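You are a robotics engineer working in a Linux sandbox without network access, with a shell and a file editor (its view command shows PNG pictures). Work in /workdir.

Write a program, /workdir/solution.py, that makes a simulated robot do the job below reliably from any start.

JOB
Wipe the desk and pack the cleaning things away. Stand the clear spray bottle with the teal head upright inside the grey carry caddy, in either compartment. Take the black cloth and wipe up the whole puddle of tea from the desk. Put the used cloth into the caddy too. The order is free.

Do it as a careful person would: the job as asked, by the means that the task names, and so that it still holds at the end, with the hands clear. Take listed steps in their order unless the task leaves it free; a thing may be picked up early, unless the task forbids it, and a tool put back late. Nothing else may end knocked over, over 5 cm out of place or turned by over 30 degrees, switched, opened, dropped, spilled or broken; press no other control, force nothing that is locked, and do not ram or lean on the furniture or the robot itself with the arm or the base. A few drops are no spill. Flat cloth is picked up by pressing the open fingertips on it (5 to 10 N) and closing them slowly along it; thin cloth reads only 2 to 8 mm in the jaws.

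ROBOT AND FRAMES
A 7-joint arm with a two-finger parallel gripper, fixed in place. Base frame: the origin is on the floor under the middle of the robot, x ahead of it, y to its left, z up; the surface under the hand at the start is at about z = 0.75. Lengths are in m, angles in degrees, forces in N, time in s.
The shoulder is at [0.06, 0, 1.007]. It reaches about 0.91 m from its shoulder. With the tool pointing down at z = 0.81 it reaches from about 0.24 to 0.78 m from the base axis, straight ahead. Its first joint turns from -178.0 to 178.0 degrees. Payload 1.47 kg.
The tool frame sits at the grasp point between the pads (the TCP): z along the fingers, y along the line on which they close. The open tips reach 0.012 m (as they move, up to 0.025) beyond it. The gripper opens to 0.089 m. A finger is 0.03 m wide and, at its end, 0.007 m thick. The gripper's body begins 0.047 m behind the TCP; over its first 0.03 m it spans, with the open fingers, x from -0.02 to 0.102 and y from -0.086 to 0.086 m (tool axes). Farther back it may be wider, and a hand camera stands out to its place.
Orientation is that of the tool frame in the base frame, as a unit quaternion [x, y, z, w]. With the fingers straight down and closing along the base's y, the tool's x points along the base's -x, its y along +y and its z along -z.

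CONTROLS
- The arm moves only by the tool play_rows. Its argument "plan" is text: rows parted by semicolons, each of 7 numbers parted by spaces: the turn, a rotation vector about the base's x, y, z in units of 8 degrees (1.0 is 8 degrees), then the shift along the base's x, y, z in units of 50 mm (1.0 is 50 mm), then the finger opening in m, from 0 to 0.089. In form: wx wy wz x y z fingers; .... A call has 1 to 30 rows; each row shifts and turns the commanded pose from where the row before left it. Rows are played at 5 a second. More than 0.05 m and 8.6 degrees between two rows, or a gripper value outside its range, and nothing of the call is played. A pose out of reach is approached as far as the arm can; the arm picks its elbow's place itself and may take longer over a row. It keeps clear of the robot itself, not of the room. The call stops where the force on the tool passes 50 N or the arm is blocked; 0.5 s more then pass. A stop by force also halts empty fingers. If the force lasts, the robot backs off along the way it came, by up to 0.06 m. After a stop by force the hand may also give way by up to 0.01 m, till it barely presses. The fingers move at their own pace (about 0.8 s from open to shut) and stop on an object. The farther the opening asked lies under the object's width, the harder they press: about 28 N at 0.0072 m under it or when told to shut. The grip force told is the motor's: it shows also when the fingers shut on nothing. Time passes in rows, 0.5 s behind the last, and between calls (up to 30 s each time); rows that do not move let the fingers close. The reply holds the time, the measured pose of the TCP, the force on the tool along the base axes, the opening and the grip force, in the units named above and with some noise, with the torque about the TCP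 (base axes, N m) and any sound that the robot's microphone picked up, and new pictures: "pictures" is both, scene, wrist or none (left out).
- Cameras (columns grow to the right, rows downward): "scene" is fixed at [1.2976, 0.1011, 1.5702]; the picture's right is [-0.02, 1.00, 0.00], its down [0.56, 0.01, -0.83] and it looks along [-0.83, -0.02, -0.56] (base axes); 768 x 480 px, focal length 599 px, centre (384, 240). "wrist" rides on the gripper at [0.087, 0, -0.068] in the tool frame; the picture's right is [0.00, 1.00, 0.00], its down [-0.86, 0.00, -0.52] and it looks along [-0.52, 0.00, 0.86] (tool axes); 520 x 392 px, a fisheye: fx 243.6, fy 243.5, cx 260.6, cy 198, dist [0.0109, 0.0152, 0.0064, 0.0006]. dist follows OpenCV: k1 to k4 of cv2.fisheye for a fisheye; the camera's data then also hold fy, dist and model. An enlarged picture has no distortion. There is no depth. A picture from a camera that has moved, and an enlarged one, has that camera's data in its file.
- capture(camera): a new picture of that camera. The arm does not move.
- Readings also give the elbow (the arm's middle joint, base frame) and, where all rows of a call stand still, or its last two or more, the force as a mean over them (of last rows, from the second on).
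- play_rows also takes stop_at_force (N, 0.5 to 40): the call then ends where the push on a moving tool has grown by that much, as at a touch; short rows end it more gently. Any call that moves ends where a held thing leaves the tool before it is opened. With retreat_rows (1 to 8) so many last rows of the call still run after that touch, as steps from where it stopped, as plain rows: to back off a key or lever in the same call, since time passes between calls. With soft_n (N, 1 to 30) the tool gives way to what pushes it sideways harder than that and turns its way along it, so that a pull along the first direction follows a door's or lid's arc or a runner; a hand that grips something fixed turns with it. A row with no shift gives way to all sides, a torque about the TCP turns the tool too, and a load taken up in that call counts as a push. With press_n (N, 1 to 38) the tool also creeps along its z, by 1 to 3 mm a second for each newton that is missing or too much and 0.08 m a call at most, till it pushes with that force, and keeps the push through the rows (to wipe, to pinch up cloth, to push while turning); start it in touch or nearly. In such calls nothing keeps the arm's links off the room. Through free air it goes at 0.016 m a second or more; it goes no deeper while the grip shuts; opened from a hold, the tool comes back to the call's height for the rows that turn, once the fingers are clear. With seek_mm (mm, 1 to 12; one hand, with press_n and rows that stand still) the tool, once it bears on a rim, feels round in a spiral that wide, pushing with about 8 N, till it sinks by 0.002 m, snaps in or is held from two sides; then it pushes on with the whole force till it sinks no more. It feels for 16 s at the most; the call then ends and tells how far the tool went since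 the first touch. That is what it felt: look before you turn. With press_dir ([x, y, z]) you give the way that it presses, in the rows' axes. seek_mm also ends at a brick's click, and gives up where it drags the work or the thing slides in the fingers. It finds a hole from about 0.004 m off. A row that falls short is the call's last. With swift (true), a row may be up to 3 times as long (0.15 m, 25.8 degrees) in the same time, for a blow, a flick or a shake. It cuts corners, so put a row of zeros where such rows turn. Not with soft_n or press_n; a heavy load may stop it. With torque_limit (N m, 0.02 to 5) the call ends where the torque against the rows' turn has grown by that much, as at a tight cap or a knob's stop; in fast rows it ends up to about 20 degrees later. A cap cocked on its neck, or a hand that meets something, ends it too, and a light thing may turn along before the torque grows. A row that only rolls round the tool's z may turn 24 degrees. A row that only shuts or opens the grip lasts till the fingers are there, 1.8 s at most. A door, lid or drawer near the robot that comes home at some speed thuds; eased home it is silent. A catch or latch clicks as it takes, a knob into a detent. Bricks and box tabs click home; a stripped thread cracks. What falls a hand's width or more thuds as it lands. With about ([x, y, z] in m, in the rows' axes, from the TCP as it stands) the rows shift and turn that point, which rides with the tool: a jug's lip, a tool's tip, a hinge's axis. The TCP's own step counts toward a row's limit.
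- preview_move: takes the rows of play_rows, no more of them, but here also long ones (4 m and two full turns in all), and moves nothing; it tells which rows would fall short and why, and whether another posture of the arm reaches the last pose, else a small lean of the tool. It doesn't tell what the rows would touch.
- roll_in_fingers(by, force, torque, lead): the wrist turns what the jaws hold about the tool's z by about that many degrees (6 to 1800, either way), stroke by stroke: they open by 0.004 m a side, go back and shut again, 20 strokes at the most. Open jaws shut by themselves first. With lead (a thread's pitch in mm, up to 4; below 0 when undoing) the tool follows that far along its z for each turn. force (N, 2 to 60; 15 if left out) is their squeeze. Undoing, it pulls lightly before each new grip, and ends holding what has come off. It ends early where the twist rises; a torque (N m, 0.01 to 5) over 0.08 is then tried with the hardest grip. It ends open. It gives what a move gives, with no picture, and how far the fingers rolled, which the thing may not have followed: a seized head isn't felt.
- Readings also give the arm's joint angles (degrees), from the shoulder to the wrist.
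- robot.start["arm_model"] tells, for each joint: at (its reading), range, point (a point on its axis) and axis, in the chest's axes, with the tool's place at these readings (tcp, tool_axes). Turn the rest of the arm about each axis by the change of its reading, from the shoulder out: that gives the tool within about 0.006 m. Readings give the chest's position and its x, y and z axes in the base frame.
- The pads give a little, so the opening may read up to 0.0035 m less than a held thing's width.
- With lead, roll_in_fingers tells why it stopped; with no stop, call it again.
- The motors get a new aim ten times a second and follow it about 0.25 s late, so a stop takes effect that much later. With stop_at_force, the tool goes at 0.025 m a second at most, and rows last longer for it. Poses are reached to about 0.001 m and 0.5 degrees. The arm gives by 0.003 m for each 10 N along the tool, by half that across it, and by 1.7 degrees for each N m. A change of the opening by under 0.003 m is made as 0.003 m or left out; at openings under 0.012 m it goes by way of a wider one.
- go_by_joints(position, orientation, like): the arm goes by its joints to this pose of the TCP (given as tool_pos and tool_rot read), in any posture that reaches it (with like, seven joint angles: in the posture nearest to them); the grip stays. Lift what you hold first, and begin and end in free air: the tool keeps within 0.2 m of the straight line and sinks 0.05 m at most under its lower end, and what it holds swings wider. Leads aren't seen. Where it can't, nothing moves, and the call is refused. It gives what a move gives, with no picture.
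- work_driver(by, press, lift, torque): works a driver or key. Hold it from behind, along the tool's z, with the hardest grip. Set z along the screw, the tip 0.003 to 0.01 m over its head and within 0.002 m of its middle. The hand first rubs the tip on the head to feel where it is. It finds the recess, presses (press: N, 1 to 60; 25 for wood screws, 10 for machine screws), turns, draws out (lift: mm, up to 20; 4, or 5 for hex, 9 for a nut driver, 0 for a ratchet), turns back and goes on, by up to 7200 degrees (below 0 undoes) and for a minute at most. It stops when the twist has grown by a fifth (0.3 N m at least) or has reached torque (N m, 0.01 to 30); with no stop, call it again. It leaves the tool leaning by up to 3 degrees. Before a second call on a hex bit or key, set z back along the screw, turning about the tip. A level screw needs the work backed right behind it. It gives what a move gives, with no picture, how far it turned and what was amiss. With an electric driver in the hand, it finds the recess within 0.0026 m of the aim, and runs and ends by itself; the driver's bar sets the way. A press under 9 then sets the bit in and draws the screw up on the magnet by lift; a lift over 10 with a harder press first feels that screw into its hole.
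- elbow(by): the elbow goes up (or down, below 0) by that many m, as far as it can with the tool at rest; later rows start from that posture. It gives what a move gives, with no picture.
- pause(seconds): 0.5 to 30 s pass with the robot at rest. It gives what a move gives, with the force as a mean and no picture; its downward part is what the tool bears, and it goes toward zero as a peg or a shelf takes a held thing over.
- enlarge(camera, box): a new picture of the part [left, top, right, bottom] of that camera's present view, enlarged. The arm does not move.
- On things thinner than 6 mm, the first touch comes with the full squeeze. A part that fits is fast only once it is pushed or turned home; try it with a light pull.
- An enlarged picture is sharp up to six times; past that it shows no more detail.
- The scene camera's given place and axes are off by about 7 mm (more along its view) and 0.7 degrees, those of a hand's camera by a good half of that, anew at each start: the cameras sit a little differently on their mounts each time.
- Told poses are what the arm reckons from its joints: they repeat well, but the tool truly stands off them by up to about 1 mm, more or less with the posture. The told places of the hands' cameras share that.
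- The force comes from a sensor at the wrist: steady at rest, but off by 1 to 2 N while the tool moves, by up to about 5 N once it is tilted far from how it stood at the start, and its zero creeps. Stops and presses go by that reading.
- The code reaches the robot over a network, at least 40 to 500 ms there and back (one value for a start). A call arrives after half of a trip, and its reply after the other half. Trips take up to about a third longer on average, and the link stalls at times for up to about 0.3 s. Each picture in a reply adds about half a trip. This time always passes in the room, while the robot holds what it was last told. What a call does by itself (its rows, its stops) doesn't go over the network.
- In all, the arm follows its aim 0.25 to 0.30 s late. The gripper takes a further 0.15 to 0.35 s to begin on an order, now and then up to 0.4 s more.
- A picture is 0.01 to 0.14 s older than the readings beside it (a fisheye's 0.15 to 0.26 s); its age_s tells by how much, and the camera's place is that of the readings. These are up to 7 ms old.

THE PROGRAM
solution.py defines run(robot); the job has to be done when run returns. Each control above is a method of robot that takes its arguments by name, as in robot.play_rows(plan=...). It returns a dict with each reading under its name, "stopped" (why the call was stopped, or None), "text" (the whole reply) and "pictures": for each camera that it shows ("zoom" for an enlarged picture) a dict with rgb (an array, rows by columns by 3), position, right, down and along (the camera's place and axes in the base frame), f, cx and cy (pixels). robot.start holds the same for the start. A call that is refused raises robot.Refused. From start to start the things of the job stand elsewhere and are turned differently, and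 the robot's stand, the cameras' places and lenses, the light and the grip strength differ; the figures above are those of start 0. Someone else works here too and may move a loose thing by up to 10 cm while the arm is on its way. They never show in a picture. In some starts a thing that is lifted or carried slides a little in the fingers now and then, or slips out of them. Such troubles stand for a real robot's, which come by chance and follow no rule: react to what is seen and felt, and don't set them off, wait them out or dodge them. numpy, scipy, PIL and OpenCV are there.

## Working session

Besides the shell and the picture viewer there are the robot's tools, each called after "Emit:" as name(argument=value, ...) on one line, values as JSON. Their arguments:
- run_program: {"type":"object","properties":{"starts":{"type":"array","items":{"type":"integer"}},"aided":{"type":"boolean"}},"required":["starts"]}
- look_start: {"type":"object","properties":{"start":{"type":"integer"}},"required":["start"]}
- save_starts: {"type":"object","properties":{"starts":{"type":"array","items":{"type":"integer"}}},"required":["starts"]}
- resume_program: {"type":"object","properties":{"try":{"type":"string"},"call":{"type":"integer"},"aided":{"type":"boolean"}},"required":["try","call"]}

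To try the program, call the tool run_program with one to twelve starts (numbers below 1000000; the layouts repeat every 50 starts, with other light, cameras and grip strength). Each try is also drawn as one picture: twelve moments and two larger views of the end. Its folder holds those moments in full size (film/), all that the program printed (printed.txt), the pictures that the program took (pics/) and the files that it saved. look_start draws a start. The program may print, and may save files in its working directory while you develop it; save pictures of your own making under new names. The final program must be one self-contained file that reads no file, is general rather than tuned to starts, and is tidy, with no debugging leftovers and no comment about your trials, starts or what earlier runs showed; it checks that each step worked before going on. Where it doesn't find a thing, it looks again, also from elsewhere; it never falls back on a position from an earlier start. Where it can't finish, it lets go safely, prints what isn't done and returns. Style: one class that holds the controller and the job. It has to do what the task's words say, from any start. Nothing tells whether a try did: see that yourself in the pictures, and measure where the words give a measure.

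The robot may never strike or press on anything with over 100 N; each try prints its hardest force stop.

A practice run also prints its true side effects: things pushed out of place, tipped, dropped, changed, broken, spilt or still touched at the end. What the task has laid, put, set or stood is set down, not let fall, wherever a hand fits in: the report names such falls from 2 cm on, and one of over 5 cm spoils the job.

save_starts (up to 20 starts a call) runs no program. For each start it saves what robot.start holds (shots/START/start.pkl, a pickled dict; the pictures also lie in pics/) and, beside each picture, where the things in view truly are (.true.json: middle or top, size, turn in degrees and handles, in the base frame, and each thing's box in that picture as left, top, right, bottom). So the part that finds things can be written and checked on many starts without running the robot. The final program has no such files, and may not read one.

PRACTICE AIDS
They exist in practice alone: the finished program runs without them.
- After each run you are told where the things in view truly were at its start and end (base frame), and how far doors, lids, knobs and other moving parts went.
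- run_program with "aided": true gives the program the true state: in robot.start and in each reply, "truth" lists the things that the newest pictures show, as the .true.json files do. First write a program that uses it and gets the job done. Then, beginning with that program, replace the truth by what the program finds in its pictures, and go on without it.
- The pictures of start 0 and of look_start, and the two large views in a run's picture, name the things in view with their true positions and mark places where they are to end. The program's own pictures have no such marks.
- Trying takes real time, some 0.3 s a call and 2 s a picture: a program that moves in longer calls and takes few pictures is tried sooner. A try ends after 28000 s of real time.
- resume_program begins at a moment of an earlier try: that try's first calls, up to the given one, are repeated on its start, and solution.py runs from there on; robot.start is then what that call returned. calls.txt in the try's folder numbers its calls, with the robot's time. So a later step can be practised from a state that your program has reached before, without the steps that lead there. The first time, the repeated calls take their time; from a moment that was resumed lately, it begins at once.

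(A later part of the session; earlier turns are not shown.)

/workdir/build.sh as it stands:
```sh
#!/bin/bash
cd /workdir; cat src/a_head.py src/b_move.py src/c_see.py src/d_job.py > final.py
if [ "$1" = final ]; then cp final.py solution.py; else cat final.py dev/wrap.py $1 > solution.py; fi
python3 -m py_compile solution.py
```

```bash
cd /workdir && sed -n 420,790p solution.py
```

```text
    def see_tea(self, view):
        """The points of the puddle: a yellow patch with bare desk around it."""
        colour, seen, places = self.from_above(view, DESK_Z, 0.003)
        for blob in self.blobs(self.tea_coloured(colour) & seen, least=25):
            ring = ndimage.binary_dilation(blob, iterations=7) & ~ndimage.binary_dilation(blob, iterations=3)
            bare = (colour[ring].min(axis=1) > 0.55) & seen[ring]
            red, green, _ = np.median(colour[blob], axis=0)
            middle = places[blob].mean(axis=0)
            if bare.mean() > 0.7 and green > 0.82 * red and np.linalg.norm(middle - SHOULDER) < 0.82:
                return places[blob]
        return None

    @staticmethod
    def tea_coloured(colour, least=0.14):
        red, green, blue = np.moveaxis(colour, -1, 0)
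        return (red - blue > least * red) & (green - blue > 0.5 * least * red) & (green > 0.42) & (blue < 1.0)

    @staticmethod
    def cloth_coloured(colour, lightest=0.2):
        """Black with the cloth's bluish cast, and the deep shade in its folds."""
        dark = colour.max(axis=2) < lightest
        red, green, blue = np.moveaxis(cv2.GaussianBlur(colour * dark[..., None], (0, 0), 1.5), -1, 0)
        bluish = ndimage.binary_opening(dark & (blue > 1.12 * red) & (blue > 1.02 * green) & (green < red + 0.06))
        return ndimage.binary_dilation(bluish, iterations=6, mask=colour.max(axis=2) < 0.15)

    def see_cloth(self, view):
        """The cloth's points on the desk, a point well inside it, the heading of its length, and if it lies flat."""
        cell = 0.003
        colour, seen, places = self.from_above(view, DESK_Z, cell)
        mask = ndimage.binary_opening(ndimage.binary_closing(self.cloth_coloured(colour, 0.3) & seen), iterations=3)
        found = [blob for blob in self.blobs(mask, least=0.004 / cell ** 2) if places[blob][:, 0].mean() > DESK_EDGE]
        if not found:
            return None
        blob = ndimage.binary_fill_holes(found[0])
        points = places[blob]
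        depth = ndimage.distance_transform_edt(blob)[blob]
        core = points[depth > 0.6 * depth.max()]
        middle = core[np.argmin(np.linalg.norm(core - points.mean(axis=0), axis=1))]
        length = np.linalg.eigh(np.cov(points[:, :2].T))[1][:, 1]
        return {"points": points, "middle": middle, "heading": heading_of(length),
                "flat": len(points) * cell ** 2 > 0.07}

    def see_packed_cloth(self, view):
        """The cloth's visible area in each of the two compartments, -1 and 1."""
        cell = 0.003
        colour, seen, places = self.from_above(view, RIM_Z, cell)
        local = self.about_caddy(places.reshape(-1, 3)).reshape(places.shape)
        inside = (np.abs(local[..., :2]) < CADDY_HALF).all(axis=2)
        mask = ndimage.binary_opening(self.cloth_coloured(colour) & seen & inside, iterations=2)
        blob = next(iter(self.blobs(ndimage.binary_closing(mask, iterations=2))), mask)
        return {side: (side * local[blob][:, 1] > 0.0).sum() * cell ** 2 for side in (-1, 1)}

    def see_draped_cloth(self, view):
        """Where the cloth lies over the caddy's rim or handle: (share covered nearby, point, heading across)."""
        ridges = [(point - 0.003 * normal + RIM_Z * UP, normal, (-0.008, -0.004)) for point, normal in zip(*self.rim)]
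        ridges += [((x, 0.0, HANDLE_Z), along(90.0), (-0.008, 0.0, 0.008)) for x in np.arange(-0.07, 0.071, 0.01)]
        black = self.cloth_coloured(view["colour"], 0.25).astype(np.float32) * view["free"]
        draped = []
        for local, normal, offsets in ridges:
            point, across = self.in_caddy(*local), self.caddy[2] + heading_of(normal)
            strip = point + box(offsets, np.linspace(-0.04, 0.04, 9), [0.0]) @ turn(UP, across).T
            cover = self.sample(black, self.project(view, strip)).reshape(-1, 9).min(axis=0).mean()
            if cover > 0.35:
                draped.append((cover, point, across))
        return draped

    @staticmethod
    def rim_outline():
        """Points round the outer edge of the caddy's rim, about its middle, and their outward normals."""
        points, normals = [], []
        half = CADDY_HALF - CADDY_CORNER
        for quarter, corner in enumerate(half * [(1, 1), (-1, 1), (-1, -1), (1, -1)]):
            for angle in (22.5, 45.0, 67.5):
                normals.append(along(90 * quarter + angle))
                points.append(np.r_[corner, 0.0] + CADDY_CORNER * normals[-1])
            for run_on in np.arange(0.0, 2 * half[quarter % 2] + 1e-6, 0.01):
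                normals.append(along(90 * quarter + 90))
                points.append(np.r_[corner, 0.0] + CADDY_CORNER * normals[-1] + run_on * along(90 * quarter + 180))
        return np.array(points), np.array(normals)

    def rim_match(self, view, caddy):
        """For each rim point, how well a light band shows there and whether it is in view."""
        spin = turn(UP, caddy[2])
        points, normals = self.rim[0] @ spin.T + [caddy[0], caddy[1], RIM_Z], self.rim[1] @ spin.T
        pixels = self.project(view, np.vstack([points + offset * normals for offset in (-0.010, -0.003, 0.004)]))
        inside, band, outside = self.sample(view["shade"], pixels).reshape(3, -1)
        seen = self.sample(view["free"], pixels).reshape(3, -1).min(axis=0) > 0.99
        seen &= (band > math.log(0.20)) | (outside > math.log(0.20))
        grey = (inside < math.log(0.75)) & (band > math.log(0.22))
        match = np.tanh((band - inside) / 0.15) + np.tanh(np.abs(outside - band) / 0.25)
        return 0.5 * match * grey * seen, seen

    def caddy_guesses(self, view):
        """Places (x, y, heading) at which straight edges line up with the caddy's four sides."""
        cell, size = 0.004, 121
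        colour, seen, places = self.from_above(view, RIM_Z, cell)
        shade = cv2.GaussianBlur(np.log(colour.mean(axis=2) + 0.05), (0, 0), 0.8)
        slope = np.dstack(np.gradient(shade)) * ndimage.binary_erosion(seen, iterations=2)[..., None]
        bare = (seen & (shade > math.log(0.8))).astype(np.float32)
        ranked = []
        for heading in range(0, 180, 3):
            sides = along(heading)[:2], along(heading + 90)[:2]
            score = 0.0
            for k in (0, 1):
                edge = np.clip((np.abs(slope @ sides[k]) - np.abs(slope @ sides[1 - k])) / 0.05, 0.0, 1.0)
                kernel = np.zeros((size, size), np.float32)
                for sign, run_on in itertools.product((-1, 1), np.arange(-0.85, 0.85, 0.02)):
                    spot = sign * (CADDY_HALF[k] - 0.003) * sides[k] + run_on * CADDY_HALF[1 - k] * sides[1 - k]
                    kernel[tuple(np.round(spot / cell).astype(int) + size // 2)] += 1.0
                image = edge.astype(np.float32) - cv2.erode(bare, np.ones((5, 5)))
                score = score + cv2.filter2D(image, -1, kernel / kernel.sum(), borderType=cv2.BORDER_CONSTANT)
            best = np.unravel_index(np.argmax(score), score.shape)
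            ranked.append((score[best], np.r_[places[best][:2], heading]))
        guesses = []
        for _, guess in sorted(ranked, key=lambda entry: -entry[0]):
            if all(self.caddy_shift(guess, other) > 0.03 for other in guesses):
                guesses.append(guess)
        return guesses[:4]

    @staticmethod
    def caddy_shift(one, other):
        """About how far the caddy's ends travel between two of its places."""
        angle = abs(wrap(2 * (one[2] - other[2]))) / 2
        return float(np.hypot(*(one[:2] - other[:2])) + math.radians(angle) * CADDY_HALF[0])

    def see_caddy(self, view, least=0.45):
        """The caddy's place (x, y, heading), if at least this share of its rim shows."""
        known = [] if self.caddy is None else [self.caddy]
        fits = [self.climb(lambda place: self.rim_match(view, place)[0].sum(), guess, (0.005, 0.005, 2.0))
                for guess in known + self.caddy_guesses(view)]
        caddy, _ = max(fits, key=lambda fit: fit[1])
        match, seen = self.rim_match(view, caddy)
        ends = np.abs(self.rim[1][:, 0]) > 0.7
        if match.mean() < least or min(match[ends].sum(), match[~ends].sum()) < 10 or match[seen].mean() < 0.65:
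            return None
        if known:
            caddy[2] = self.caddy[2] + wrap(2 * (caddy[2] - self.caddy[2])) / 2
        return caddy

    @staticmethod
    def climb(score, start, steps):
        """A local maximum of score near start, and its value."""
        start, steps = np.asarray(start, float), np.asarray(steps, float)
        for scale in (1.0, 0.5):
            simplex = np.vstack([np.zeros(len(start)), np.eye(len(start))]) * scale
            result = optimize.minimize(lambda x: -score(start + x * steps), simplex[0], method="Nelder-Mead",
                                       options={"initial_simplex": simplex, "xatol": 0.05, "fatol": np.inf})
            start = start + result.x * steps
        return start, -result.fun

    @staticmethod
    def head_parts():
        parts = [np.array([(x, y, z) for x, z in profile for y in (-HEAD_WIDTH / 2, HEAD_WIDTH / 2)])
                 for profile in HEAD_PROFILES]
        for radius, *heights in NECK_RINGS:
            parts.append(np.array([radius * along(angle) + z * UP for angle in range(0, 360, 30) for z in heights]))
        return parts

    def teal_patch(self, view):
        """The spray head's pixels as an enlarged cut-out; glare on the head counts neither way."""
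        red, green, blue = np.moveaxis(view["colour"], -1, 0)
        tint = (green - red) / (green + 0.03)
        teal = ndimage.binary_opening((tint > 0.27) & (blue < 1.15 * green) & (blue > 0.72 * green) & (green > 0.07))
        gap = max(25, int(1.5 * math.sqrt(teal.sum())))
        for group in self.blobs(ndimage.maximum_filter(teal, gap)):
            parts = self.blobs(group & teal, least=15)
            blob = np.any([part for part in parts if part.sum() > 0.08 * parts[0].sum()], axis=0)
            if blob.sum() < 60 or np.percentile(tint[blob], 75) < 0.4:
                continue
            rows, columns = np.nonzero(blob)
            if np.linalg.norm(self.on_plane(view, [columns.mean(), rows.mean()], DESK_Z + 0.12)[0, :2]) > 1.3:
                continue
            hull = np.zeros(blob.shape, np.uint8)
            cv2.fillConvexPoly(hull, cv2.convexHull(np.column_stack([columns, rows]).astype(np.int32)), 1)
            glare = ndimage.binary_fill_holes((hull > 0) & ((green - red > 0.03) | (green < 0.8)))
            size = max(np.ptp(rows), np.ptp(columns))
            top, left = max(rows.min() - size // 3, 0), max(columns.min() - size // 3, 0)
            window = np.s_[top:rows.max() + size // 3, left:columns.max() + size // 3]
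            zoom = 110.0 / size
            mask, counted = (cv2.resize(image[window].astype(np.float32), None, fx=zoom, fy=zoom)
                             for image in (blob, blob | ((view["free"] > 0) & ~glare)))
            return {"view": view, "mask": mask, "counted": counted, "origin": (left, top), "zoom": zoom,
                    "middle": (columns.mean(), rows.mean())}
        return None

    def head_match(self, patch, foot, axes):
        """Overlap, from 0 to 1, of the teal pixels with the head of a bottle at this place."""
        drawn = np.zeros(patch["mask"].shape, np.uint8)
        for part in self.head:
            self.paint(patch["view"], drawn, foot + part @ axes.T, patch["origin"], patch["zoom"])
        common = (drawn * patch["mask"]).sum()
        return common / ((drawn * patch["counted"]).sum() + patch["mask"].sum() - common)

    def see_standing_bottle(self, view, headings=range(0, 360, 45)):
        """The foot and the nozzle's heading of the bottle, if it shows upright on the desk."""
        patch = self.teal_patch(view)
        if patch is None:
            return None

        def score(place):
            return self.head_match(patch, np.r_[place[:2], DESK_Z], turn(UP, place[2]))

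        middle = self.on_plane(view, patch["middle"], DESK_Z + HEAD_MIDDLE[2])[0]
        fits = [self.climb(score, np.r_[middle[:2], heading], (0.006, 0.006, 15.0)) for heading in headings]
        place, fit = max(fits, key=lambda entry: entry[1])
        if fit < LEAST_HEAD_FIT:
            return None
        return {"foot": np.r_[place[:2], DESK_Z], "heading": wrap(place[2]), "upright": True, "fit": fit}

    def see_lying_bottle(self, view):
        """The foot, the heading from foot to head and the nozzle's direction of a bottle that lies on its side."""
        patch = self.teal_patch(view)
        if patch is None:
            return None

        def lying(place, roll):
            axes = turn(UP, place[2]) @ turn((0.0, 1.0, 0.0), LYING_TILT) @ turn(UP, roll)
            return np.r_[place[:2], LYING_Z] - axes @ HEAD_MIDDLE, axes

        middle = self.on_plane(view, patch["middle"], LYING_Z)[0]
        fits = [(*self.climb(lambda place: self.head_match(patch, *lying(place, roll)), np.r_[middle[:2], heading],
                             (0.006, 0.006, 15.0)), roll) for heading in range(0, 360, 45) for roll in (-90.0, 90.0)]
        place, fit, roll = max(fits, key=lambda entry: entry[1])
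        if fit < LEAST_HEAD_FIT:
            return None
        foot, axes = lying(place, roll)
        return {"foot": at_height(foot, DESK_Z), "heading": wrap(place[2]), "upright": False, "fit": fit,
                "nozzle": axes[:, 0]}

    def see_bottle(self, view):
        found = filter(None, (self.see_standing_bottle(view), self.see_lying_bottle(view)))
        return max(found, key=lambda bottle: bottle["fit"], default=None)

    # ------------------------------------------------------------------ looking

    def look(self):
        return self.develop(self.robot.capture(camera="wrist")["pictures"]["wrist"])

    def search(self, see, name, *first):
        """What see finds in a picture taken from the poses given first, or else from elsewhere."""
        for pose in (*first, *SURVEY_POSES):
            self.travel(np.r_[pose[:4], self.pose[4:]] if self.held == "bottle" else pose)
            found = see(self.look())
            if found is not None:
                return found
        raise RuntimeError(f"the {name} was not found")

    def find_caddy(self):
        """Finds the caddy anew and tells whether it still stands where it was last seen."""
        first = [] if self.caddy is None else [self.viewpoint(self.in_caddy(0.0, 0.0, RIM_Z), 1.30)]
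        before, self.caddy = self.caddy, self.search(self.see_caddy, "caddy", *first)
        return before is not None and self.caddy_shift(self.caddy, before) < 0.025

    def look_into_caddy(self):
        """A picture of the caddy from right above."""
        if not self.find_caddy():
            self.find_caddy()
        return self.look()

    def caddy_stayed(self):
        """Refines the caddy's place from close by; False if it doesn't show where it was."""
        caddy = self.see_caddy(self.look(), least=0.25)
        if caddy is None or self.caddy_shift(caddy, self.caddy) > 0.025:
            return False
        self.caddy = caddy
        return True

    def go_over_caddy(self, *stages):
        """Makes the stages of an approach to the caddy, looking after each whether it has been moved."""
        confirmed = False
        for _ in range(ATTEMPTS):
            for stage in stages:
                stage()
                if not (self.caddy_stayed() or confirmed):
                    break
            else:
                return
            confirmed = self.find_caddy()
        raise RuntimeError("the caddy's place stays uncertain")

    def find_cloth(self):
        """Looks at the cloth from above, and once more if it wasn't where it was last seen."""
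        for _ in range(2):
            first = [] if self.cloth is None else [self.viewpoint(self.cloth["middle"], 1.30)]
            before, self.cloth = self.cloth, self.search(self.see_cloth, "cloth", *first)
            if before is not None and np.linalg.norm(self.cloth["middle"] - before["middle"]) < 0.05:
                return

    def find_bottle(self):
        """Looks at a standing bottle aslant, to tell its front from its back, and at a lying one from above."""
        first = []
        if self.bottle is not None and self.bottle["upright"]:
            first = [self.viewpoint(self.bottle["foot"] + HEAD_MIDDLE[2] * UP, 1.30, back=0.2)]
        elif self.bottle is not None:
            first = [self.viewpoint(self.bottle["foot"] + HEAD_MIDDLE[2] * along(self.bottle["heading"]), 1.10)]
        self.bottle = self.search(self.see_bottle, "bottle", *first)

    def survey(self):
        """Turns the hand camera to the desk and notes where the things are."""
        self.move(pose_at(SURVEY_POSES[0][:3], 0.0), step=0.04)
        self.move(SURVEY_POSES[0])
        view = self.look()
        self.caddy, self.bottle = self.see_caddy(view), self.see_standing_bottle(view)
        self.cloth, self.tea = self.see_cloth(view), self.see_tea(view)
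        if self.caddy is None:
            self.find_caddy()
        if self.bottle is None:
            self.find_bottle()

    # ------------------------------------------------------------------ taking the cloth

    def clear_pose(self, points, headings, opening, reach=0.0):
        """A pose with the fingers near upright, in reach and well clear of things; earlier points are preferred."""
        def cost(option):
            rank, pose = option
            room = self.room(pose, opening) - reach
            slack = min(self.slack(pose), self.slack(shifted(pose, 0.1 * UP)))
            return (100.0 * max(0.015 - slack, 0.0) + 20.0 * max(0.04 - room, 0.0) + 100.0 * max(0.012 - room, 0.0)
                    + 0.01 * pose[4] + 0.001 * abs(pose[3] - heading_of(pose[:3] - SHOULDER)) + 0.03 * rank)

        return min(((rank, pose_at(point, self.facing(point, heading), pitch)) for rank, point in enumerate(points)
                    for heading in headings for pitch in (0.0, 10.0, 20.0, 30.0)), key=cost)[1]

    @staticmethod
    def covered(points, by):
        """The share of the points that lie on or right beside the other points."""
        return float((spatial.cKDTree(by[:, :2]).query(points[::10, :2])[0] < 0.012).mean())

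    def pinch(self, pose):
        """Presses the open fingertips on the cloth at the pose, gathers it between them and lifts it."""
        if not self.feel(shifted(pose, -0.017 * UP), 4.0):
            raise RuntimeError("the fingers did not reach the cloth")
        self.taken_at = self.pose
        for _ in range(8):
            self.grip = min(self.now["opening"], OPEN)
            self.play(self.rest(4), press_n=7.0)
            if not self.set_grip(*np.arange(self.grip - 0.0045, 0.012, -0.0045), SHUT, press_n=7.0):
                break
        if not self.holds("cloth"):
            raise RuntimeError("the pinch missed the cloth")
        self.held = "cloth"
        self.rise(pose[2] + CLOTH_HANG + 0.05)

    def pinch_on_desk(self):
        """The pose for taking the cloth near its middle: a flat one across its length, a heap any way."""
        points, middle, heading = self.cloth["points"], self.cloth["middle"], self.cloth["heading"]
        spots = [middle + radius * along(angle) for radius in (0.03, 0.06) for angle in range(0, 360, 60)]
        spots = [spot for spot in spots if self.covered(spot[None], points)]
        return self.clear_pose(np.array([middle, *spots]) + 0.02 * UP,
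                               heading + np.arange(0.0, 360.0, 180.0 if self.cloth["flat"] else 30.0), OPEN)

    def pinch_on_caddy(self, view):
        """The pose for taking the cloth where it hangs over the caddy's rim or handle, or None."""
        options = []
        for cover, point, across in self.see_draped_cloth(view):
            for flip, pitch in itertools.product((0.0, 180.0), (0.0, 15.0, 30.0)):
                pose = pose_at(point + 0.02 * UP, self.facing(point, across + flip), pitch)
                if self.slack(shifted(pose, 0.1 * UP)) > 0.01 and self.room(shifted(pose, 0.02 * UP), OPEN) > 0.008:
                    options.append((0.01 * pitch - cover, pose))
        return min(options, key=lambda option: option[0], default=(None, None))[1]

    def pick_cloth(self):
        self.set_grip(OPEN)
        for _ in range(ATTEMPTS):
            self.find_cloth()
            if np.abs(self.about_caddy(self.cloth["points"])[:, :2] / (CADDY_HALF + 0.1)).max(axis=1).min() < 1.0:
                pose = self.pinch_on_caddy(self.look_into_caddy())
                if pose is not None:
                    self.travel(shifted(pose, 0.08 * UP))
                    break
            pose = self.pinch_on_desk()
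```

```bash
cd /workdir && sed -n 790,1142p solution.py
```

```text
            pose = self.pinch_on_desk()
            if self.room(pose, OPEN) < 0.005:
                raise RuntimeError("there is no room to take the cloth")
            self.travel(at_height(pose, DESK_Z + 0.13))
            again = self.see_cloth(self.look())
            if again and (not self.cloth["flat"] or self.covered(again["points"], self.cloth["points"]) > 0.9):
                break
        self.pinch(pose)

    # ------------------------------------------------------------------ wiping

    def wipe(self, tea):
        """Presses the cloth onto the tea and works outward in a spiral over all of it."""
        middle = tea.mean(axis=0)
        extent = np.linalg.norm(tea - middle, axis=1).max() + 0.005
        for _ in range(2):
            pose = self.clear_pose([middle + 0.03 * UP], range(-90, 91, 15), SHUT, reach=extent)
            self.travel(at_height(pose, DESK_Z + CLOTH_HANG + 0.07))
            if self.room(pose, SHUT) > extent + 0.11 or self.caddy_stayed():
                break
            self.find_caddy()
        self.travel(at_height(pose, DESK_Z + CLOTH_HANG + 0.07))
        self.move(at_height(pose, DESK_Z + 0.15), step=0.02)
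        if not self.feel(at_height(pose, DESK_Z + 0.015), 4.0) or self.pose[2] > DESK_Z + 0.07:
            raise RuntimeError("the cloth did not come down on the desk")
        pose = at_height(pose, self.pose[2])
        spiral = [shifted(pose, min(extent, 0.02 * angle / 360) * along(angle))
                  for angle in np.arange(30.0, 360.0 * (extent / 0.02 + 1.0), 30.0)]
        spiral = [spot for spot in spiral if self.room(spot, SHUT) > 0.008]
        stopped = self.play(self.rows_through([*spiral, pose], 0.015), press_n=6.0, press_dir=[0.0, 0.0, -1.0])
        if stopped:
            raise RuntimeError(f"the wiping ended early: {stopped}")
        self.rise(DESK_Z + CLOTH_HANG + 0.07)

    def tea_left(self):
        """The tea that still shows at the puddle's place or close round it, seen from beside it."""
        middle = self.tea.mean(axis=0)
        area = ((middle[0] - 0.13, middle[0] + 0.13), (middle[1] - 0.13, middle[1] + 0.13))
        outward = heading_of(middle - SHOULDER)
        for aside in (-0.20, -0.28, 0.20):
            spot = middle + aside * along(outward + 90) + (CLOTH_HANG + 0.09) * UP
            self.travel(pose_at(spot, outward, 10.0))
            colour, seen, places = self.from_above(self.look(), DESK_Z, 0.002, area)
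            distance = spatial.cKDTree(self.tea).query(places)[0]
            left = ndimage.binary_opening(self.tea_coloured(colour, least=0.09) & seen & (distance < 0.035))
            if left.sum() >= 6:
                return places[left]
            if (seen & (colour.min(axis=2) > 0.45))[distance < 0.02].mean() > 0.97:
                return None
        raise RuntimeError("the puddle's place can't be seen")

    def wipe_up(self):
        if self.tea is None:
            self.tea = self.search(self.see_tea, "puddle")
        if self.held != "cloth":
            self.pick_cloth()
        tea = self.tea
        for _ in range(ATTEMPTS):
            self.wipe(tea)
            tea = self.tea_left()
            if tea is None:
                return
        raise RuntimeError("some tea stays on the desk")

    # ------------------------------------------------------------------ packing the cloth

    def cloth_packed(self):
        """Looks whether the cloth lies in one compartment, with nothing of it over the rim or the handle."""
        view = self.look_into_caddy()
        least, most = sorted(self.see_packed_cloth(view).values())
        return most > 0.006 and least < 0.1 * most and not self.see_draped_cloth(view)

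    def bottle_side(self):
        """The compartment that the bottle was last seen standing in, or None."""
        if self.bottle is None or not self.bottle["upright"]:
            return None
        x, y, _ = self.about_caddy(self.bottle["foot"])[0]
        return int(np.sign(y)) if abs(x) < CADDY_HALF[0] - 0.04 and 0.02 < abs(y) < CADDY_HALF[1] - 0.03 else None

    def cloth_spot(self, side):
        """The cost and the pose for setting the cloth down in one compartment."""
        options = []
        for flip, x, pitch, lean in itertools.product((0, 180), (0.0, -0.05, 0.05), (0.0, 15.0, 30.0),
                                                      (10.0, 0.0, -12.0, -25.0, -38.0)):
            point = self.in_caddy(x, side * 0.077, DESK_Z + 0.09)
            pose = pose_at(point, self.facing(point, self.caddy[2] + flip), pitch, lean * side * (1 if flip else -1))
            slack = min(self.slack(pose), self.slack(at_height(pose, RIM_Z + CLOTH_HANG + 0.02)))
            while self.room(pose, 0.025) < 0.01 and pose[2] < 1.1:
                pose[2] += 0.01
            cost = (100.0 * max(0.012 - slack, 0.0) + 5.0 * (pose[2] - point[2]) + 0.003 * pitch + abs(x)
                    + 0.003 * abs(lean - 10.0) + 0.0005 * abs(pose[3] - heading_of(point - SHOULDER)))
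            options.append((cost, pose))
        return min(options, key=lambda option: option[0])

    def side_for_cloth(self):
        if self.bottle_side():
            return -self.bottle_side()
        return min((-1, 1), key=lambda side: self.cloth_spot(side)[0] + self.bottle_spot(-side, 45.0)[0])

    def lead_in(self, side, hang):
        """Leads the lower end of a cloth that hangs this far past the rim, by keeping it to the divider."""
        pose = self.cloth_spot(side)[1]
        leaning = shifted(pose, -0.035 * side * along(self.caddy[2] + 90))
        stops = ((pose, 0.02), (leaning, 0.02), (leaning, -0.06), (pose, -0.09))
        self.move(*(self.aloft(stop, RIM_Z + hang + over) for stop, over in stops), step=0.015, within=0.008)

    def lower_cloth(self):
        """Lowers the cloth, however long it hangs, into one compartment and lets go there."""
        side = None

        def approach():
            nonlocal side
            side = self.side_for_cloth()
            pose = self.cloth_spot(side)[1]
            self.travel(self.aloft(pose, HANDLE_Z + UNFOLDED_HANG + 0.02))
            self.lead_in(side, UNFOLDED_HANG)
            self.move(self.aloft(pose, RIM_Z + CLOTH_HANG + 0.02), step=0.015, within=0.008)

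        self.find_caddy()
        self.go_over_caddy(approach)
        self.lead_in(side, CLOTH_HANG)
        self.feel(self.cloth_spot(side)[1], 6.0)
        self.let_go(self.now["opening"] + 0.02)
        self.rise(HANDLE_Z + 0.09)
        self.set_grip(OPEN)

    def pack_cloth(self):
        if self.held != "cloth":
            if self.cloth_packed():
                return
            self.pick_cloth()
        self.lower_cloth()
        if not self.cloth_packed():
            raise RuntimeError("the cloth doesn't lie wholly in a compartment")

    # ------------------------------------------------------------------ the bottle

    def head_grasp(self):
        """A pose with the head between the pads. Where a square hold is out of reach it is
        askew, and the closing jaws turn the bottle on its foot."""
        options = []
        foot, heading = self.bottle["foot"], self.bottle["heading"]
        for flip, pitch, skew in itertools.product((0, 180), (45.0, 55.0, 65.0), np.arange(-48.0, 49.0, 4.0)):
            point = foot + HEAD_GRIP_Z * UP + (0.022 * along(heading) if flip else 0.0)
            pose = pose_at(point, self.facing(point, heading + flip + skew), pitch)
            if min(self.slack(pose), self.slack(shifted(pose, 0.025 * UP))) > 0.012:
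                options.append((abs(skew) + 1.5 * pitch + 0.2 * flip, pose))
        for _, pose in sorted(options, key=lambda option: option[0]):
            if self.room(pose, OPEN, mind_bottle=False) > 0.01:
                return pose
        raise RuntimeError("the bottle is out of reach")

    def confirm_bottle(self):
        """Refines the bottle's place from close by; it must show where it was."""
        before = self.bottle
        self.bottle = self.see_standing_bottle(self.look(), before["heading"] + np.array([-20.0, 20.0])) or before
        if (self.bottle is before or np.linalg.norm(self.bottle["foot"] - before["foot"]) > 0.02
                or abs(wrap(self.bottle["heading"] - before["heading"])) > 25.0):
            raise RuntimeError("the bottle isn't where it was")

    def pick_bottle(self):
        """Closes in on the head in stages, with a look at each, and lifts the bottle by it."""
        self.set_grip(OPEN)
        grasp = self.head_grasp()
        self.travel(backed(grasp, 0.11))
        for back in (0.06, 0.0):
            self.confirm_bottle()
            grasp = self.head_grasp()
            self.move(backed(grasp, 0.06), backed(grasp, back), step=0.015)
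        self.confirm_bottle()
        self.clasp_bottle(grasp, "bottle")
        self.move(shifted(grasp, 0.025 * UP), self.lifted(grasp, grasp[2] + 0.08), step=0.015, within=0.012)

    def clasp_bottle(self, grasp, part):
        self.set_grip(*np.arange(self.grip - 0.007, HELD_OPENINGS[part][0], -0.007), SHUT)
        if not self.holds(part):
            raise RuntimeError("the jaws missed the bottle")
        self.bottle, self.held, self.taken_at = None, part, grasp

    def collar_grasp(self):
        """A pose with the toppled bottle's collar between the pads and clear of the trigger, or None."""
        heading = self.bottle["heading"]
        point = self.bottle["foot"] + COLLAR_Z * along(heading) - 0.006 * self.bottle["nozzle"] + 0.031 * UP
        for pitch, flip in itertools.product((8.0, 20.0, 32.0, 45.0), (0, 180)):
            pose = pose_at(point, self.facing(point, heading + flip), pitch)
            room = min(self.room(backed(pose, back), COLLAR_OPENING, mind_bottle=False) for back in (0.0, 0.06))
            if room > 0.005 and min(self.slack(pose), self.slack(backed(pose, 0.1))) > 0.01:
                return pose
        return None

    def free_spot(self):
        """A place on the desk at a handy reach, on the side away from the caddy."""
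        spots = [at_height(SHOULDER, DESK_Z) + HANDY_REACH * along(bearing) for bearing in (-20.0, 20.0)]
        return max(spots, key=lambda spot: np.linalg.norm(spot[:2] - self.caddy[:2]))

    def pull_bottle(self):
        """Presses the fingertips on the toppled bottle's body and draws it toward the free spot."""
        point = self.bottle["foot"] + 0.06 * along(self.bottle["heading"]) + 2 * BODY_HALF_DEPTH * UP
        self.bottle = None
        pose = self.clear_pose([point], heading_of(point - SHOULDER) + np.arange(-60.0, 61.0, 30.0), 0.03)
        if self.slack(pose) < 0.0 or self.room(pose, 0.03) < 0.0:
            raise RuntimeError("the toppled bottle is out of reach")
        self.set_grip(0.03)
        self.travel(shifted(pose, 0.08 * UP))
        self.feel(pose, 5.0)
        goal = shifted(self.pose, 0.12 * along(heading_of(self.free_spot() - point)))
        self.play(self.rest(4) + self.rows_through([goal], 0.01), press_n=12.0, press_dir=[0.0, 0.0, -1.0])

    def lift_toppled_bottle(self, grasp):
        """Takes the bottle to the free spot and stands it up there, or lays it handier for the next try."""
        reverse = abs(wrap(grasp[3] - self.bottle["heading"])) > 90.0
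        self.travel(backed(grasp, 0.12))
        self.move(backed(grasp, 0.04), step=0.02)
        self.feel(grasp, 4.0)
        self.clasp_bottle(self.pose, "toppled bottle")
        self.rise(DESK_Z + 0.26)
        spot = self.free_spot()
        heading = heading_of(spot - SHOULDER) + (math.copysign(115.0, grasp[3]) if reverse else 0.0)
        pose = pose_at(spot + 0.26 * UP, heading, grasp[4])
        self.travel(pose)
        if reverse or grasp[4] > 10.0:
            self.feel(at_height(pose, self.taken_at[2]), 12.0)
            self.let_go(COLLAR_OPENING)
        else:
            self.swing_upright(pose)

    def swing_upright(self, pose):
        """Tilts the hand till the bottle hangs straight and sets it down. The bottle sags between
        the fingertips, so on the way the height at which its foot touches tells how much tilt is left."""
        pose[4] += 25.0
        self.move(pose, step=0.02, within=0.012)
        self.feel(at_height(pose, DESK_Z + 0.08), 2.5)
        share = min((backed(self.pose, -0.02)[2] - DESK_Z) / math.hypot(COLLAR_Z, BODY_HALF_DEPTH), 1.0)
        upright = pose.copy()
        upright[4] += math.degrees(math.acos(share) + math.atan2(BODY_HALF_DEPTH, COLLAR_Z))
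        self.move(pose, upright, step=0.02, within=0.012)
        if not self.feel(at_height(upright, DESK_Z + COLLAR_Z - 0.03), 2.5):
            raise RuntimeError("the bottle did not come down on the desk")
        self.let_go(COLLAR_OPENING)
        self.move(shifted(self.pose, -0.08 * along(pose[3]) - 0.01 * UP), step=0.015, within=0.012)

    def raise_bottle(self):
        """Works on the bottle till it is seen standing."""
        for _ in range(ATTEMPTS):
            if self.bottle["upright"]:
                return
            self.set_grip(COLLAR_OPENING)
            self.find_bottle()
            if not self.bottle["upright"]:
                grasp = self.collar_grasp()
                if grasp is None:
                    self.pull_bottle()
                else:
                    self.lift_toppled_bottle(grasp)
                self.rise(1.12)
                self.find_bottle()
        raise RuntimeError("the bottle doesn't stay upright")

    def bottle_spot(self, side, pitch):
        """The cost and the hand's pose for standing the bottle in one compartment."""
        options = []
        for flip, x, skew in itertools.product((0, 180), (0.0, -0.04, 0.04, -0.075, 0.075), (0, -12, 12, -24, 24)):
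            point = self.in_caddy(x, side * 0.056, DESK_Z + 0.004 + HEAD_GRIP_Z)
            pose = pose_at(point, self.facing(point, self.caddy[2] + flip + skew), pitch)
            slack = min(self.slack(pose), self.slack(shifted(pose, 0.15 * UP)))
            options.append((100.0 * max(0.012 - slack, 0.0) + 3.0 * max(0.07 - slack, 0.0) + abs(x)
                            + 0.01 * abs(skew), pose))
        return min(options, key=lambda option: option[0])

    def lower_bottle(self):
        """Stands the held bottle on the floor of the free compartment and lets go there."""
        def spot():
            return self.bottle_spot(self.free_side, self.taken_at[4])[1]

        self.go_over_caddy(lambda: self.travel(self.lifted(spot(), 1.235)),
                           lambda: self.travel(shifted(spot(), 0.15 * UP)))
        pose = spot()
        self.move(shifted(pose, 0.15 * UP), step=0.02)
        if not self.feel(shifted(pose, -0.025 * UP), 3.0) or self.pose[2] > pose[2] + BOTTLE_SLIDE + 0.02:
            raise RuntimeError("the bottle did not come down on the caddy's floor")
        self.let_go(0.07)
        self.bottle = {"foot": at_height(pose, DESK_Z)[:3], "heading": pose[3], "upright": True}
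        self.move(shifted(backed(self.pose, 0.03), 0.08 * UP), step=0.02, within=0.012)

    def bottle_packed(self):
        """Looks whether the bottle stands in the caddy, and notes which compartment the cloth leaves free."""
        areas = self.see_packed_cloth(self.look_into_caddy())
        self.free_side = min((-1, 1), key=lambda side: (areas[side] > 0.2 * areas[-side] + 0.001,
                                                        self.bottle_spot(side, 45.0)[0]))
        self.find_bottle()
        return self.bottle_side() is not None

    def pack_bottle(self):
        if self.held != "bottle":
            self.put_back()
            if self.bottle_packed():
                return
            self.raise_bottle()
            self.pick_bottle()
        self.lower_bottle()
        if not self.bottle_packed():
            raise RuntimeError("the bottle doesn't stand in a compartment")

    # ------------------------------------------------------------------ the job

    def put_back(self):
        """Sets what the hand holds down where it was taken."""
        if self.held:
            self.travel(self.lifted(self.taken_at, self.taken_at[2] + (0.25 if self.held == "cloth" else 0.08)))
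            self.feel(shifted(self.taken_at, -0.01 * UP), 3.0)
            self.let_go(OPEN)
            self.rise(self.pose[2] + 0.1)

    def recover(self):
        """Takes the hand up and out of a step that went wrong."""
        if not self.held and self.grip == SHUT:
            self.let_go(min(self.now["opening"] + 0.03, OPEN))
        if self.cramped:
            self.cramped = False
            self.play(self.rows_through([self.lifted(self.pose, 1.27 if self.held else 1.15)], 0.02))
            self.unwind()
        self.rise(1.15)
        if not self.held:
            self.set_grip(OPEN)
        self.troubled = False

    def persist(self, step):
        """Tries a step till it works, and tells whether it did."""
        for _ in range(ATTEMPTS):
            try:
                if self.troubled:
                    self.recover()
                step()
                return True
            except (RuntimeError, self.robot.Refused) as trouble:
                print(f"{step.__name__}: {trouble}")
                self.troubled = True
        return False

    def withdraw(self):
        self.put_back()
        self.travel(SURVEY_POSES[0])

    def run(self):
        self.persist(self.survey)
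        steps = {"wiping up the tea": self.wipe_up, "packing the cloth": self.pack_cloth,
                 "packing the bottle": self.pack_bottle, "clearing the hand": self.withdraw}
        undone = [name for name, step in steps.items() if self.caddy is None or not self.persist(step)]
        print("Not done: " + ", ".join(undone) if undone else "Done.")


def run(robot):
    DeskJob(robot).run()
```

```bash
cd /workdir && ./build.sh && tail -30 solution.py && ls runs | tail -5
```

```text
                        if t['name'] in('spray bottle','cleaning caddy','cloth'):
                            v=(t['centre'],t.get('yaw'),t.get('tilt'),t.get('top_z'))
                            if seen.get(t['name'])!=v: note('    TRUTH',t['name'],*v); seen[t['name']]=v
                    note('  pic',len(log)-1,tag)
                elif 'tool_pos' in r:
                    old=job.now; job.now=r; p=job.pose; job.now=old
                    note('%.1f'%r['t'],tag,{x:y for x,y in k.items() if x!='plan'} or '','%.3f %.3f %.3f %.0f %.0f %.0f'%tuple(p),'F',r['ft_force'],'o',r['opening'],r['grasp_force'],'T',r['torque'],'q',[round(q) for q in r['joint angles']],'elz %.2f'%r['elbow'][2],(r['stopped'] or '')[:110],r.get('sound') or '')
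                return r
            return call
    job=DeskJob(Proxy())
    def spy(name,fmt):
        f=getattr(job,name)
        def inner(*a,**k):
            r=f(*a,**k); note('   ',name,None if r is None else fmt(r)); return r
        inner.__name__=name
        setattr(job,name,inner)
    spy('see_caddy',lambda r:np.round(r,3).tolist())
    spy('see_standing_bottle',lambda r:'%s %.0f fit %.2f'%(np.round(r['foot'],3).tolist(),r['heading'],r['fit']))
    spy('see_cloth',lambda r:'%s %.0f area %.3f'%(np.round(r['middle'],3).tolist(),r['heading'],len(r['points'])*9e-6))
    spy('see_lying_bottle',lambda r:'%s %.0f fit %.2f'%(np.round(r['foot'],3).tolist(),r['heading'],r['fit']))
    spy('pinch_on_caddy',lambda r:np.round(r,3).tolist())
    spy('see_packed_cloth',lambda r:{k:round(float(v),4) for k,v in r.items()})
    spy('tea_left',lambda r:'%s %d'%(np.round(r.mean(0),3).tolist(),len(r)))
    spy('recover',str); spy('see_draped_cloth',len)
    job.note=note
    try: job.run()
    except Exception as e:
        note(traceback.format_exc()); print('EXC',repr(e)[:200])
    try: Proxy().capture(camera='scene')
    finally: pickle.dump(log,open('log.pkl','wb'))
041_start415
041_start416
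041_start418
042_start416
043_start416
```

Emit:
run_program(starts=[501,503,506,510,513,516,519,521,524,527,529,531], aided=false)

```text
start 501: the program ran to its end; ended at 159 s after 67 calls; force stops 0; side effects: none; picture: runs/044_start501/film.png
truly, at the start (base frame, m): spray bottle middle [0.814, 0.069, 0.85], turned -71.0 degrees; cleaning caddy middle [0.484, 0.316, 0.855], turned -116.0 degrees; cloth middle [0.571, -0.386, 0.752], its own corners [[0.441, -0.19, 0.751], [0.49, -0.204, 0.751], [0.795, -0.411, 0.751], [0.781, -0.328, 0.751]], 54% lying open
truly, at the end (base frame, m): spray bottle middle [0.532, 0.295, 0.854], turned 63.0 degrees; cleaning caddy middle [0.484, 0.316, 0.855], turned -116.0 degrees; cloth middle [0.41, 0.335, 0.794], its own corners [[0.374, 0.333, 0.755], [0.408, 0.336, 0.755], [0.394, 0.369, 0.784], [0.377, 0.346, 0.759]], 8% lying open; spray head middle [0.534, 0.299, 0.888], turned 63.0 degrees
truly, parts that move: spray nozzle turns from 0 (shut) to 90 (open) degrees: 0 at the start, 0 to 0 on the way, 0 at the end; spray trigger turns from 0 (shut) to 19 (open) degrees: -0 at the start, -0 to -0 on the way, -0 at the end
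Done.

start 503: the program ran to its end; ended at 199 s after 74 calls; force stops 0; side effects: none; picture: runs/044_start503/film.png
truly, at the start (base frame, m): spray bottle middle [0.764, 0.069, 0.85], turned -71.0 degrees; cleaning caddy middle [0.397, 0.314, 0.855], turned -146.0 degrees; cloth middle [0.521, -0.386, 0.752], its own corners [[0.391, -0.19, 0.751], [0.44, -0.204, 0.751], [0.745, -0.411, 0.751], [0.731, -0.328, 0.751]], 54% lying open
truly, at the end (base frame, m): spray bottle middle [0.395, 0.38, 0.854], turned 36.0 degrees; cleaning caddy middle [0.397, 0.314, 0.855], turned -146.0 degrees; cloth middle [0.415, 0.243, 0.791], its own corners [[0.374, 0.242, 0.755], [0.379, 0.276, 0.762], [0.405, 0.278, 0.755], [0.385, 0.297, 0.817]], 10% lying open
truly, parts that move: spray nozzle turns from 0 (shut) to 90 (open) degrees: 0 at the start, 0 to 0 on the way, 0 at the end; spray trigger turns from 0 (shut) to 19 (open) degrees: -0 at the start, -0 to -0 on the way, -0 at the end
Done.

start 506: the program ran to its end; ended at 177 s after 72 calls; force stops 0; side effects: none; picture: runs/044_start506/film.png
truly, at the start (base frame, m): spray bottle middle [0.814, 0.119, 0.85], turned -71.0 degrees; cleaning caddy middle [0.565, 0.481, 0.855], turned 64.0 degrees; cloth middle [0.571, -0.336, 0.752], its own corners [[0.441, -0.14, 0.751], [0.49, -0.154, 0.751], [0.795, -0.361, 0.751], [0.781, -0.278, 0.751]], 54% lying open
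truly, at the end (base frame, m): spray bottle middle [0.615, 0.469, 0.854], turned 65.0 degrees; cleaning caddy middle [0.565, 0.481, 0.855], turned 64.0 degrees; cloth middle [0.502, 0.513, 0.791], its own corners [[0.451, 0.496, 0.756], [0.487, 0.494, 0.755], [0.436, 0.473, 0.771], [0.461, 0.515, 0.755]], 9% lying open
truly, parts that move: spray nozzle turns from 0 (shut) to 90 (open) degrees: 0 at the start, 0 to 0 on the way, 0 at the end; spray trigger turns from 0 (shut) to 19 (open) degrees: -0 at the start, -0 to -0 on the way, -0 at the end
Done.

start 510: the program ran to its end; ended at 165 s after 70 calls; force stops 0; side effects: none; picture: runs/044_start510/film.png
truly, at the start (base frame, m): spray bottle middle [0.814, 0.069, 0.85], turned -71.0 degrees; cleaning caddy middle [0.441, 0.412, 0.855], turned -108.0 degrees; cloth middle [0.571, -0.386, 0.752], its own corners [[0.441, -0.19, 0.751], [0.49, -0.204, 0.751], [0.795, -0.411, 0.751], [0.781, -0.328, 0.751]], 54% lying open
truly, at the end (base frame, m): spray bottle middle [0.494, 0.397, 0.854], turned 71.0 degrees; cleaning caddy middle [0.441, 0.412, 0.855], turned -108.0 degrees; cloth middle [0.367, 0.419, 0.79], its own corners [[0.35, 0.357, 0.755], [0.331, 0.367, 0.757], [0.363, 0.398, 0.756], [0.339, 0.42, 0.755]], 10% lying open
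truly, parts that move: spray nozzle turns from 0 (shut) to 90 (open) degrees: 0 at the start, 0 to 0 on the way, 0 at the end; spray trigger turns from 0 (shut) to 19 (open) degrees: -0 at the start, -0 to -0 on the way, -0 at the end
Done.

start 513: the program ran to its end; ended at 161 s after 66 calls; force stops 0; side effects: none; picture: runs/044_start513/film.png
truly, at the start (base frame, m): spray bottle middle [0.764, 0.019, 0.85], turned -71.0 degrees; cleaning caddy middle [0.538, 0.248, 0.855], turned 1.0 degrees; cloth middle [0.521, -0.436, 0.752], its own corners [[0.39, -0.24, 0.751], [0.44, -0.254, 0.751], [0.745, -0.461, 0.751], [0.731, -0.378, 0.751]], 54% lying open
truly, at the end (base frame, m): spray bottle middle [0.538, 0.302, 0.854], turned 1.0 degrees; cleaning caddy middle [0.538, 0.248, 0.855], turned 1.0 degrees; cloth middle [0.536, 0.191, 0.785], its own corners [[0.492, 0.24, 0.757], [0.512, 0.182, 0.755], [0.608, 0.237, 0.755], [0.606, 0.243, 0.817]], 11% lying open; spray head middle [0.543, 0.302, 0.888], turned 1.0 degrees; spray nozzle middle [0.597, 0.303, 0.999], turned to 0.0 degrees (shut 0.0, open 90.0); spray trigger middle [0.574, 0.303, 0.964], turned to -0.0 degrees (shut 0.0, open 19.0)
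truly, parts that move: spray nozzle turns from 0 (shut) to 90 (open) degrees: 0 at the start, 0 to 0 on the way, 0 at the end; spray trigger turns from 0 (shut) to 19 (open) degrees: -0 at the start, -0 to -0 on the way, -0 at the end
Done.

start 516: the program ran to its end; ended at 183 s after 72 calls; force stops 0; side effects: none; picture: runs/044_start516/film.png
truly, at the start (base frame, m): spray bottle middle [0.764, 0.069, 0.85], turned -71.0 degrees; cleaning caddy middle [0.432, 0.472, 0.855], turned -72.0 degrees; cloth middle [0.521, -0.386, 0.752], its own corners [[0.391, -0.19, 0.751], [0.44, -0.204, 0.751], [0.745, -0.411, 0.751], [0.731, -0.328, 0.751]], 54% lying open
truly, at the end (base frame, m): spray bottle middle [0.479, 0.496, 0.854], turned 108.0 degrees; cleaning caddy middle [0.432, 0.472, 0.855], turned -72.0 degrees; cloth middle [0.38, 0.452, 0.784], its own corners [[0.333, 0.419, 0.755], [0.365, 0.439, 0.759], [0.377, 0.503, 0.755], [0.345, 0.492, 0.755]], 11% lying open
truly, parts that move: spray nozzle turns from 0 (shut) to 90 (open) degrees: 0 at the start, 0 to 0 on the way, 0 at the end; spray trigger turns from 0 (shut) to 19 (open) degrees: -0 at the start, -0 to -0 on the way, -0 at the end
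Done.

start 519: the program ran to its end; ended at 187 s after 69 calls; force stops 0; side effects: none; picture: runs/044_start519/film.png
truly, at the start (base frame, m): spray bottle middle [0.764, 0.069, 0.85], turned -71.0 degrees; cleaning caddy middle [0.416, 0.316, 0.855], turned -97.0 degrees; cloth middle [0.521, -0.386, 0.752], its own corners [[0.391, -0.19, 0.751], [0.44, -0.204, 0.751], [0.745, -0.411, 0.751], [0.731, -0.328, 0.751]], 54% lying open
truly, at the end (base frame, m): spray bottle middle [0.471, 0.319, 0.854], turned 84.0 degrees; cleaning caddy middle [0.416, 0.316, 0.855], turned -97.0 degrees; cloth middle [0.346, 0.32, 0.79], its own corners [[0.304, 0.314, 0.755], [0.305, 0.319, 0.785], [0.312, 0.316, 0.755], [0.334, 0.291, 0.757]], 10% lying open; spray head middle [0.472, 0.324, 0.888], turned 84.0 degrees
truly, parts that move: spray nozzle turns from 0 (shut) to 90 (open) degrees: 0 at the start, 0 to 0 on the way, 0 at the end; spray trigger turns from 0 (shut) to 19 (open) degrees: -0 at the start, -0 to -0 on the way, -0 at the end
Done.

start 521: the program ran to its end; ended at 171 s after 74 calls; force stops 0; side effects: none; picture: runs/044_start521/film.png
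truly, at the start (base frame, m): spray bottle middle [0.764, 0.019, 0.85], turned -71.0 degrees; cleaning caddy middle [0.363, 0.122, 0.855], turned 170.0 degrees; cloth middle [0.521, -0.436, 0.752], its own corners [[0.39, -0.24, 0.751], [0.44, -0.254, 0.751], [0.745, -0.461, 0.751], [0.731, -0.378, 0.751]], 54% lying open
truly, at the end (base frame, m): spray bottle middle [0.448, 0.167, 0.854], turned -11.0 degrees; cleaning caddy middle [0.363, 0.122, 0.855], turned 170.0 degrees; cloth middle [0.401, 0.05, 0.791], its own corners [[0.366, 0.085, 0.755], [0.381, 0.101, 0.762], [0.448, 0.037, 0.755], [0.422, 0.087, 0.756]], 10% lying open; spray nozzle middle [0.506, 0.156, 0.999], turned to 0.0 degrees (shut 0.0, open 90.0); spray head middle [0.453, 0.166, 0.888], turned -11.0 degrees; spray trigger middle [0.484, 0.16, 0.964], turned to -0.0 degrees (shut 0.0, open 19.0)
truly, parts that move: spray nozzle turns from 0 (shut) to 90 (open) degrees: 0 at the start, 0 to 0 on the way, 0 at the end; spray trigger turns from 0 (shut) to 19 (open) degrees: -0 at the start, -0 to -0 on the way, -0 at the end
Done.

start 524: the program ran to its end; ended at 187 s after 72 calls; force stops 0; side effects: none; picture: runs/044_start524/film.png
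truly, at the start (base frame, m): spray bottle middle [0.814, 0.019, 0.85], turned -71.0 degrees; cleaning caddy middle [0.608, 0.403, 0.855], turned -86.0 degrees; cloth middle [0.571, -0.436, 0.752], its own corners [[0.44, -0.24, 0.751], [0.49, -0.254, 0.751], [0.795, -0.461, 0.751], [0.781, -0.378, 0.751]], 54% lying open; spray head middle [0.816, 0.014, 0.884], turned -71.0 degrees; spray nozzle middle [0.833, -0.037, 0.995], turned to 0.0 degrees (shut 0.0, open 90.0); spray trigger middle [0.826, -0.015, 0.96], turned to -0.0 degrees (shut 0.0, open 19.0)
truly, at the end (base frame, m): spray bottle middle [0.657, 0.371, 0.854], turned 94.0 degrees; cleaning caddy middle [0.608, 0.403, 0.855], turned -86.0 degrees; cloth middle [0.542, 0.394, 0.792], its own corners [[0.5, 0.367, 0.755], [0.517, 0.368, 0.755], [0.56, 0.42, 0.755], [0.556, 0.383, 0.756]], 10% lying open
truly, parts that move: spray nozzle turns from 0 (shut) to 90 (open) degrees: 0 at the start, 0 to 0 on the way, 0 at the end; spray trigger turns from 0 (shut) to 19 (open) degrees: -0 at the start, -0 to -0 on the way, -0 at the end
pack_cloth: the arm fell short of a pose
Done.

start 527: the program ran to its end; ended at 167 s after 66 calls; force stops 0; side effects: none; picture: runs/044_start527/film.png
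truly, at the start (base frame, m): spray bottle middle [0.814, 0.069, 0.85], turned -71.0 degrees; cleaning caddy middle [0.536, 0.398, 0.855], turned 165.0 degrees; cloth middle [0.571, -0.386, 0.752], its own corners [[0.441, -0.19, 0.751], [0.49, -0.204, 0.751], [0.795, -0.411, 0.751], [0.781, -0.328, 0.751]], 54% lying open
truly, at the end (base frame, m): spray bottle middle [0.548, 0.456, 0.854], turned -15.0 degrees; cleaning caddy middle [0.536, 0.398, 0.855], turned 165.0 degrees; cloth middle [0.507, 0.337, 0.792], its own corners [[0.473, 0.391, 0.755], [0.493, 0.385, 0.756], [0.548, 0.35, 0.761], [0.524, 0.374, 0.755]], 11% lying open
truly, parts that move: spray nozzle turns from 0 (shut) to 90 (open) degrees: 0 at the start, 0 to 0 on the way, 0 at the end; spray trigger turns from 0 (shut) to 19 (open) degrees: -0 at the start, -0 to -0 on the way, -0 at the end
Done.

start 529: the program ran to its end; ended at 203 s after 82 calls; force stops 0; side effects: none; picture: runs/044_start529/film.png
truly, at the start (base frame, m): spray bottle middle [0.814, 0.019, 0.85], turned -71.0 degrees; cleaning caddy middle [0.421, 0.416, 0.855], turned 4.0 degrees; cloth middle [0.571, -0.436, 0.752], its own corners [[0.44, -0.24, 0.751], [0.49, -0.254, 0.751], [0.795, -0.461, 0.751], [0.781, -0.378, 0.751]], 54% lying open
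truly, at the end (base frame, m): spray bottle middle [0.421, 0.472, 0.854], turned 5.0 degrees; cleaning caddy middle [0.421, 0.416, 0.855], turned 4.0 degrees; cloth middle [0.419, 0.349, 0.791], its own corners [[0.361, 0.394, 0.755], [0.379, 0.387, 0.755], [0.496, 0.359, 0.755], [0.5, 0.402, 0.755]], 11% lying open
truly, parts that move: spray nozzle turns from 0 (shut) to 90 (open) degrees: 0 at the start, 0 to 0 on the way, 0 at the end; spray trigger turns from 0 (shut) to 19 (open) degrees: -0 at the start, -0 to -0 on the way, -0 at the end
Done.

start 531: the program ran to its end; ended at 192 s after 74 calls; force stops 0; side effects: none; picture: runs/044_start531/film.png
truly, at the start (base frame, m): spray bottle middle [0.764, 0.069, 0.85], turned -71.0 degrees; cleaning caddy middle [0.551, 0.361, 0.855], turned 177.0 degrees; cloth middle [0.521, -0.386, 0.752], its own corners [[0.391, -0.19, 0.751], [0.44, -0.204, 0.751], [0.745, -0.411, 0.751], [0.731, -0.328, 0.751]], 54% lying open; spray head middle [0.766, 0.064, 0.884], turned -71.0 degrees
truly, at the end (base frame, m): spray bottle middle [0.55, 0.42, 0.854], turned -2.0 degrees; cleaning caddy middle [0.551, 0.361, 0.855], turned 177.0 degrees; cloth middle [0.537, 0.296, 0.789], its own corners [[0.497, 0.352, 0.755], [0.518, 0.308, 0.763], [0.569, 0.331, 0.755], [0.555, 0.334, 0.756]], 10% lying open
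truly, parts that move: spray nozzle turns from 0 (shut) to 90 (open) degrees: 0 at the start, 0 to 0 on the way, 0 at the end; spray trigger turns from 0 (shut) to 19 (open) degrees: -0 at the start, -0 to -0 on the way, -0 at the end
Done.
```

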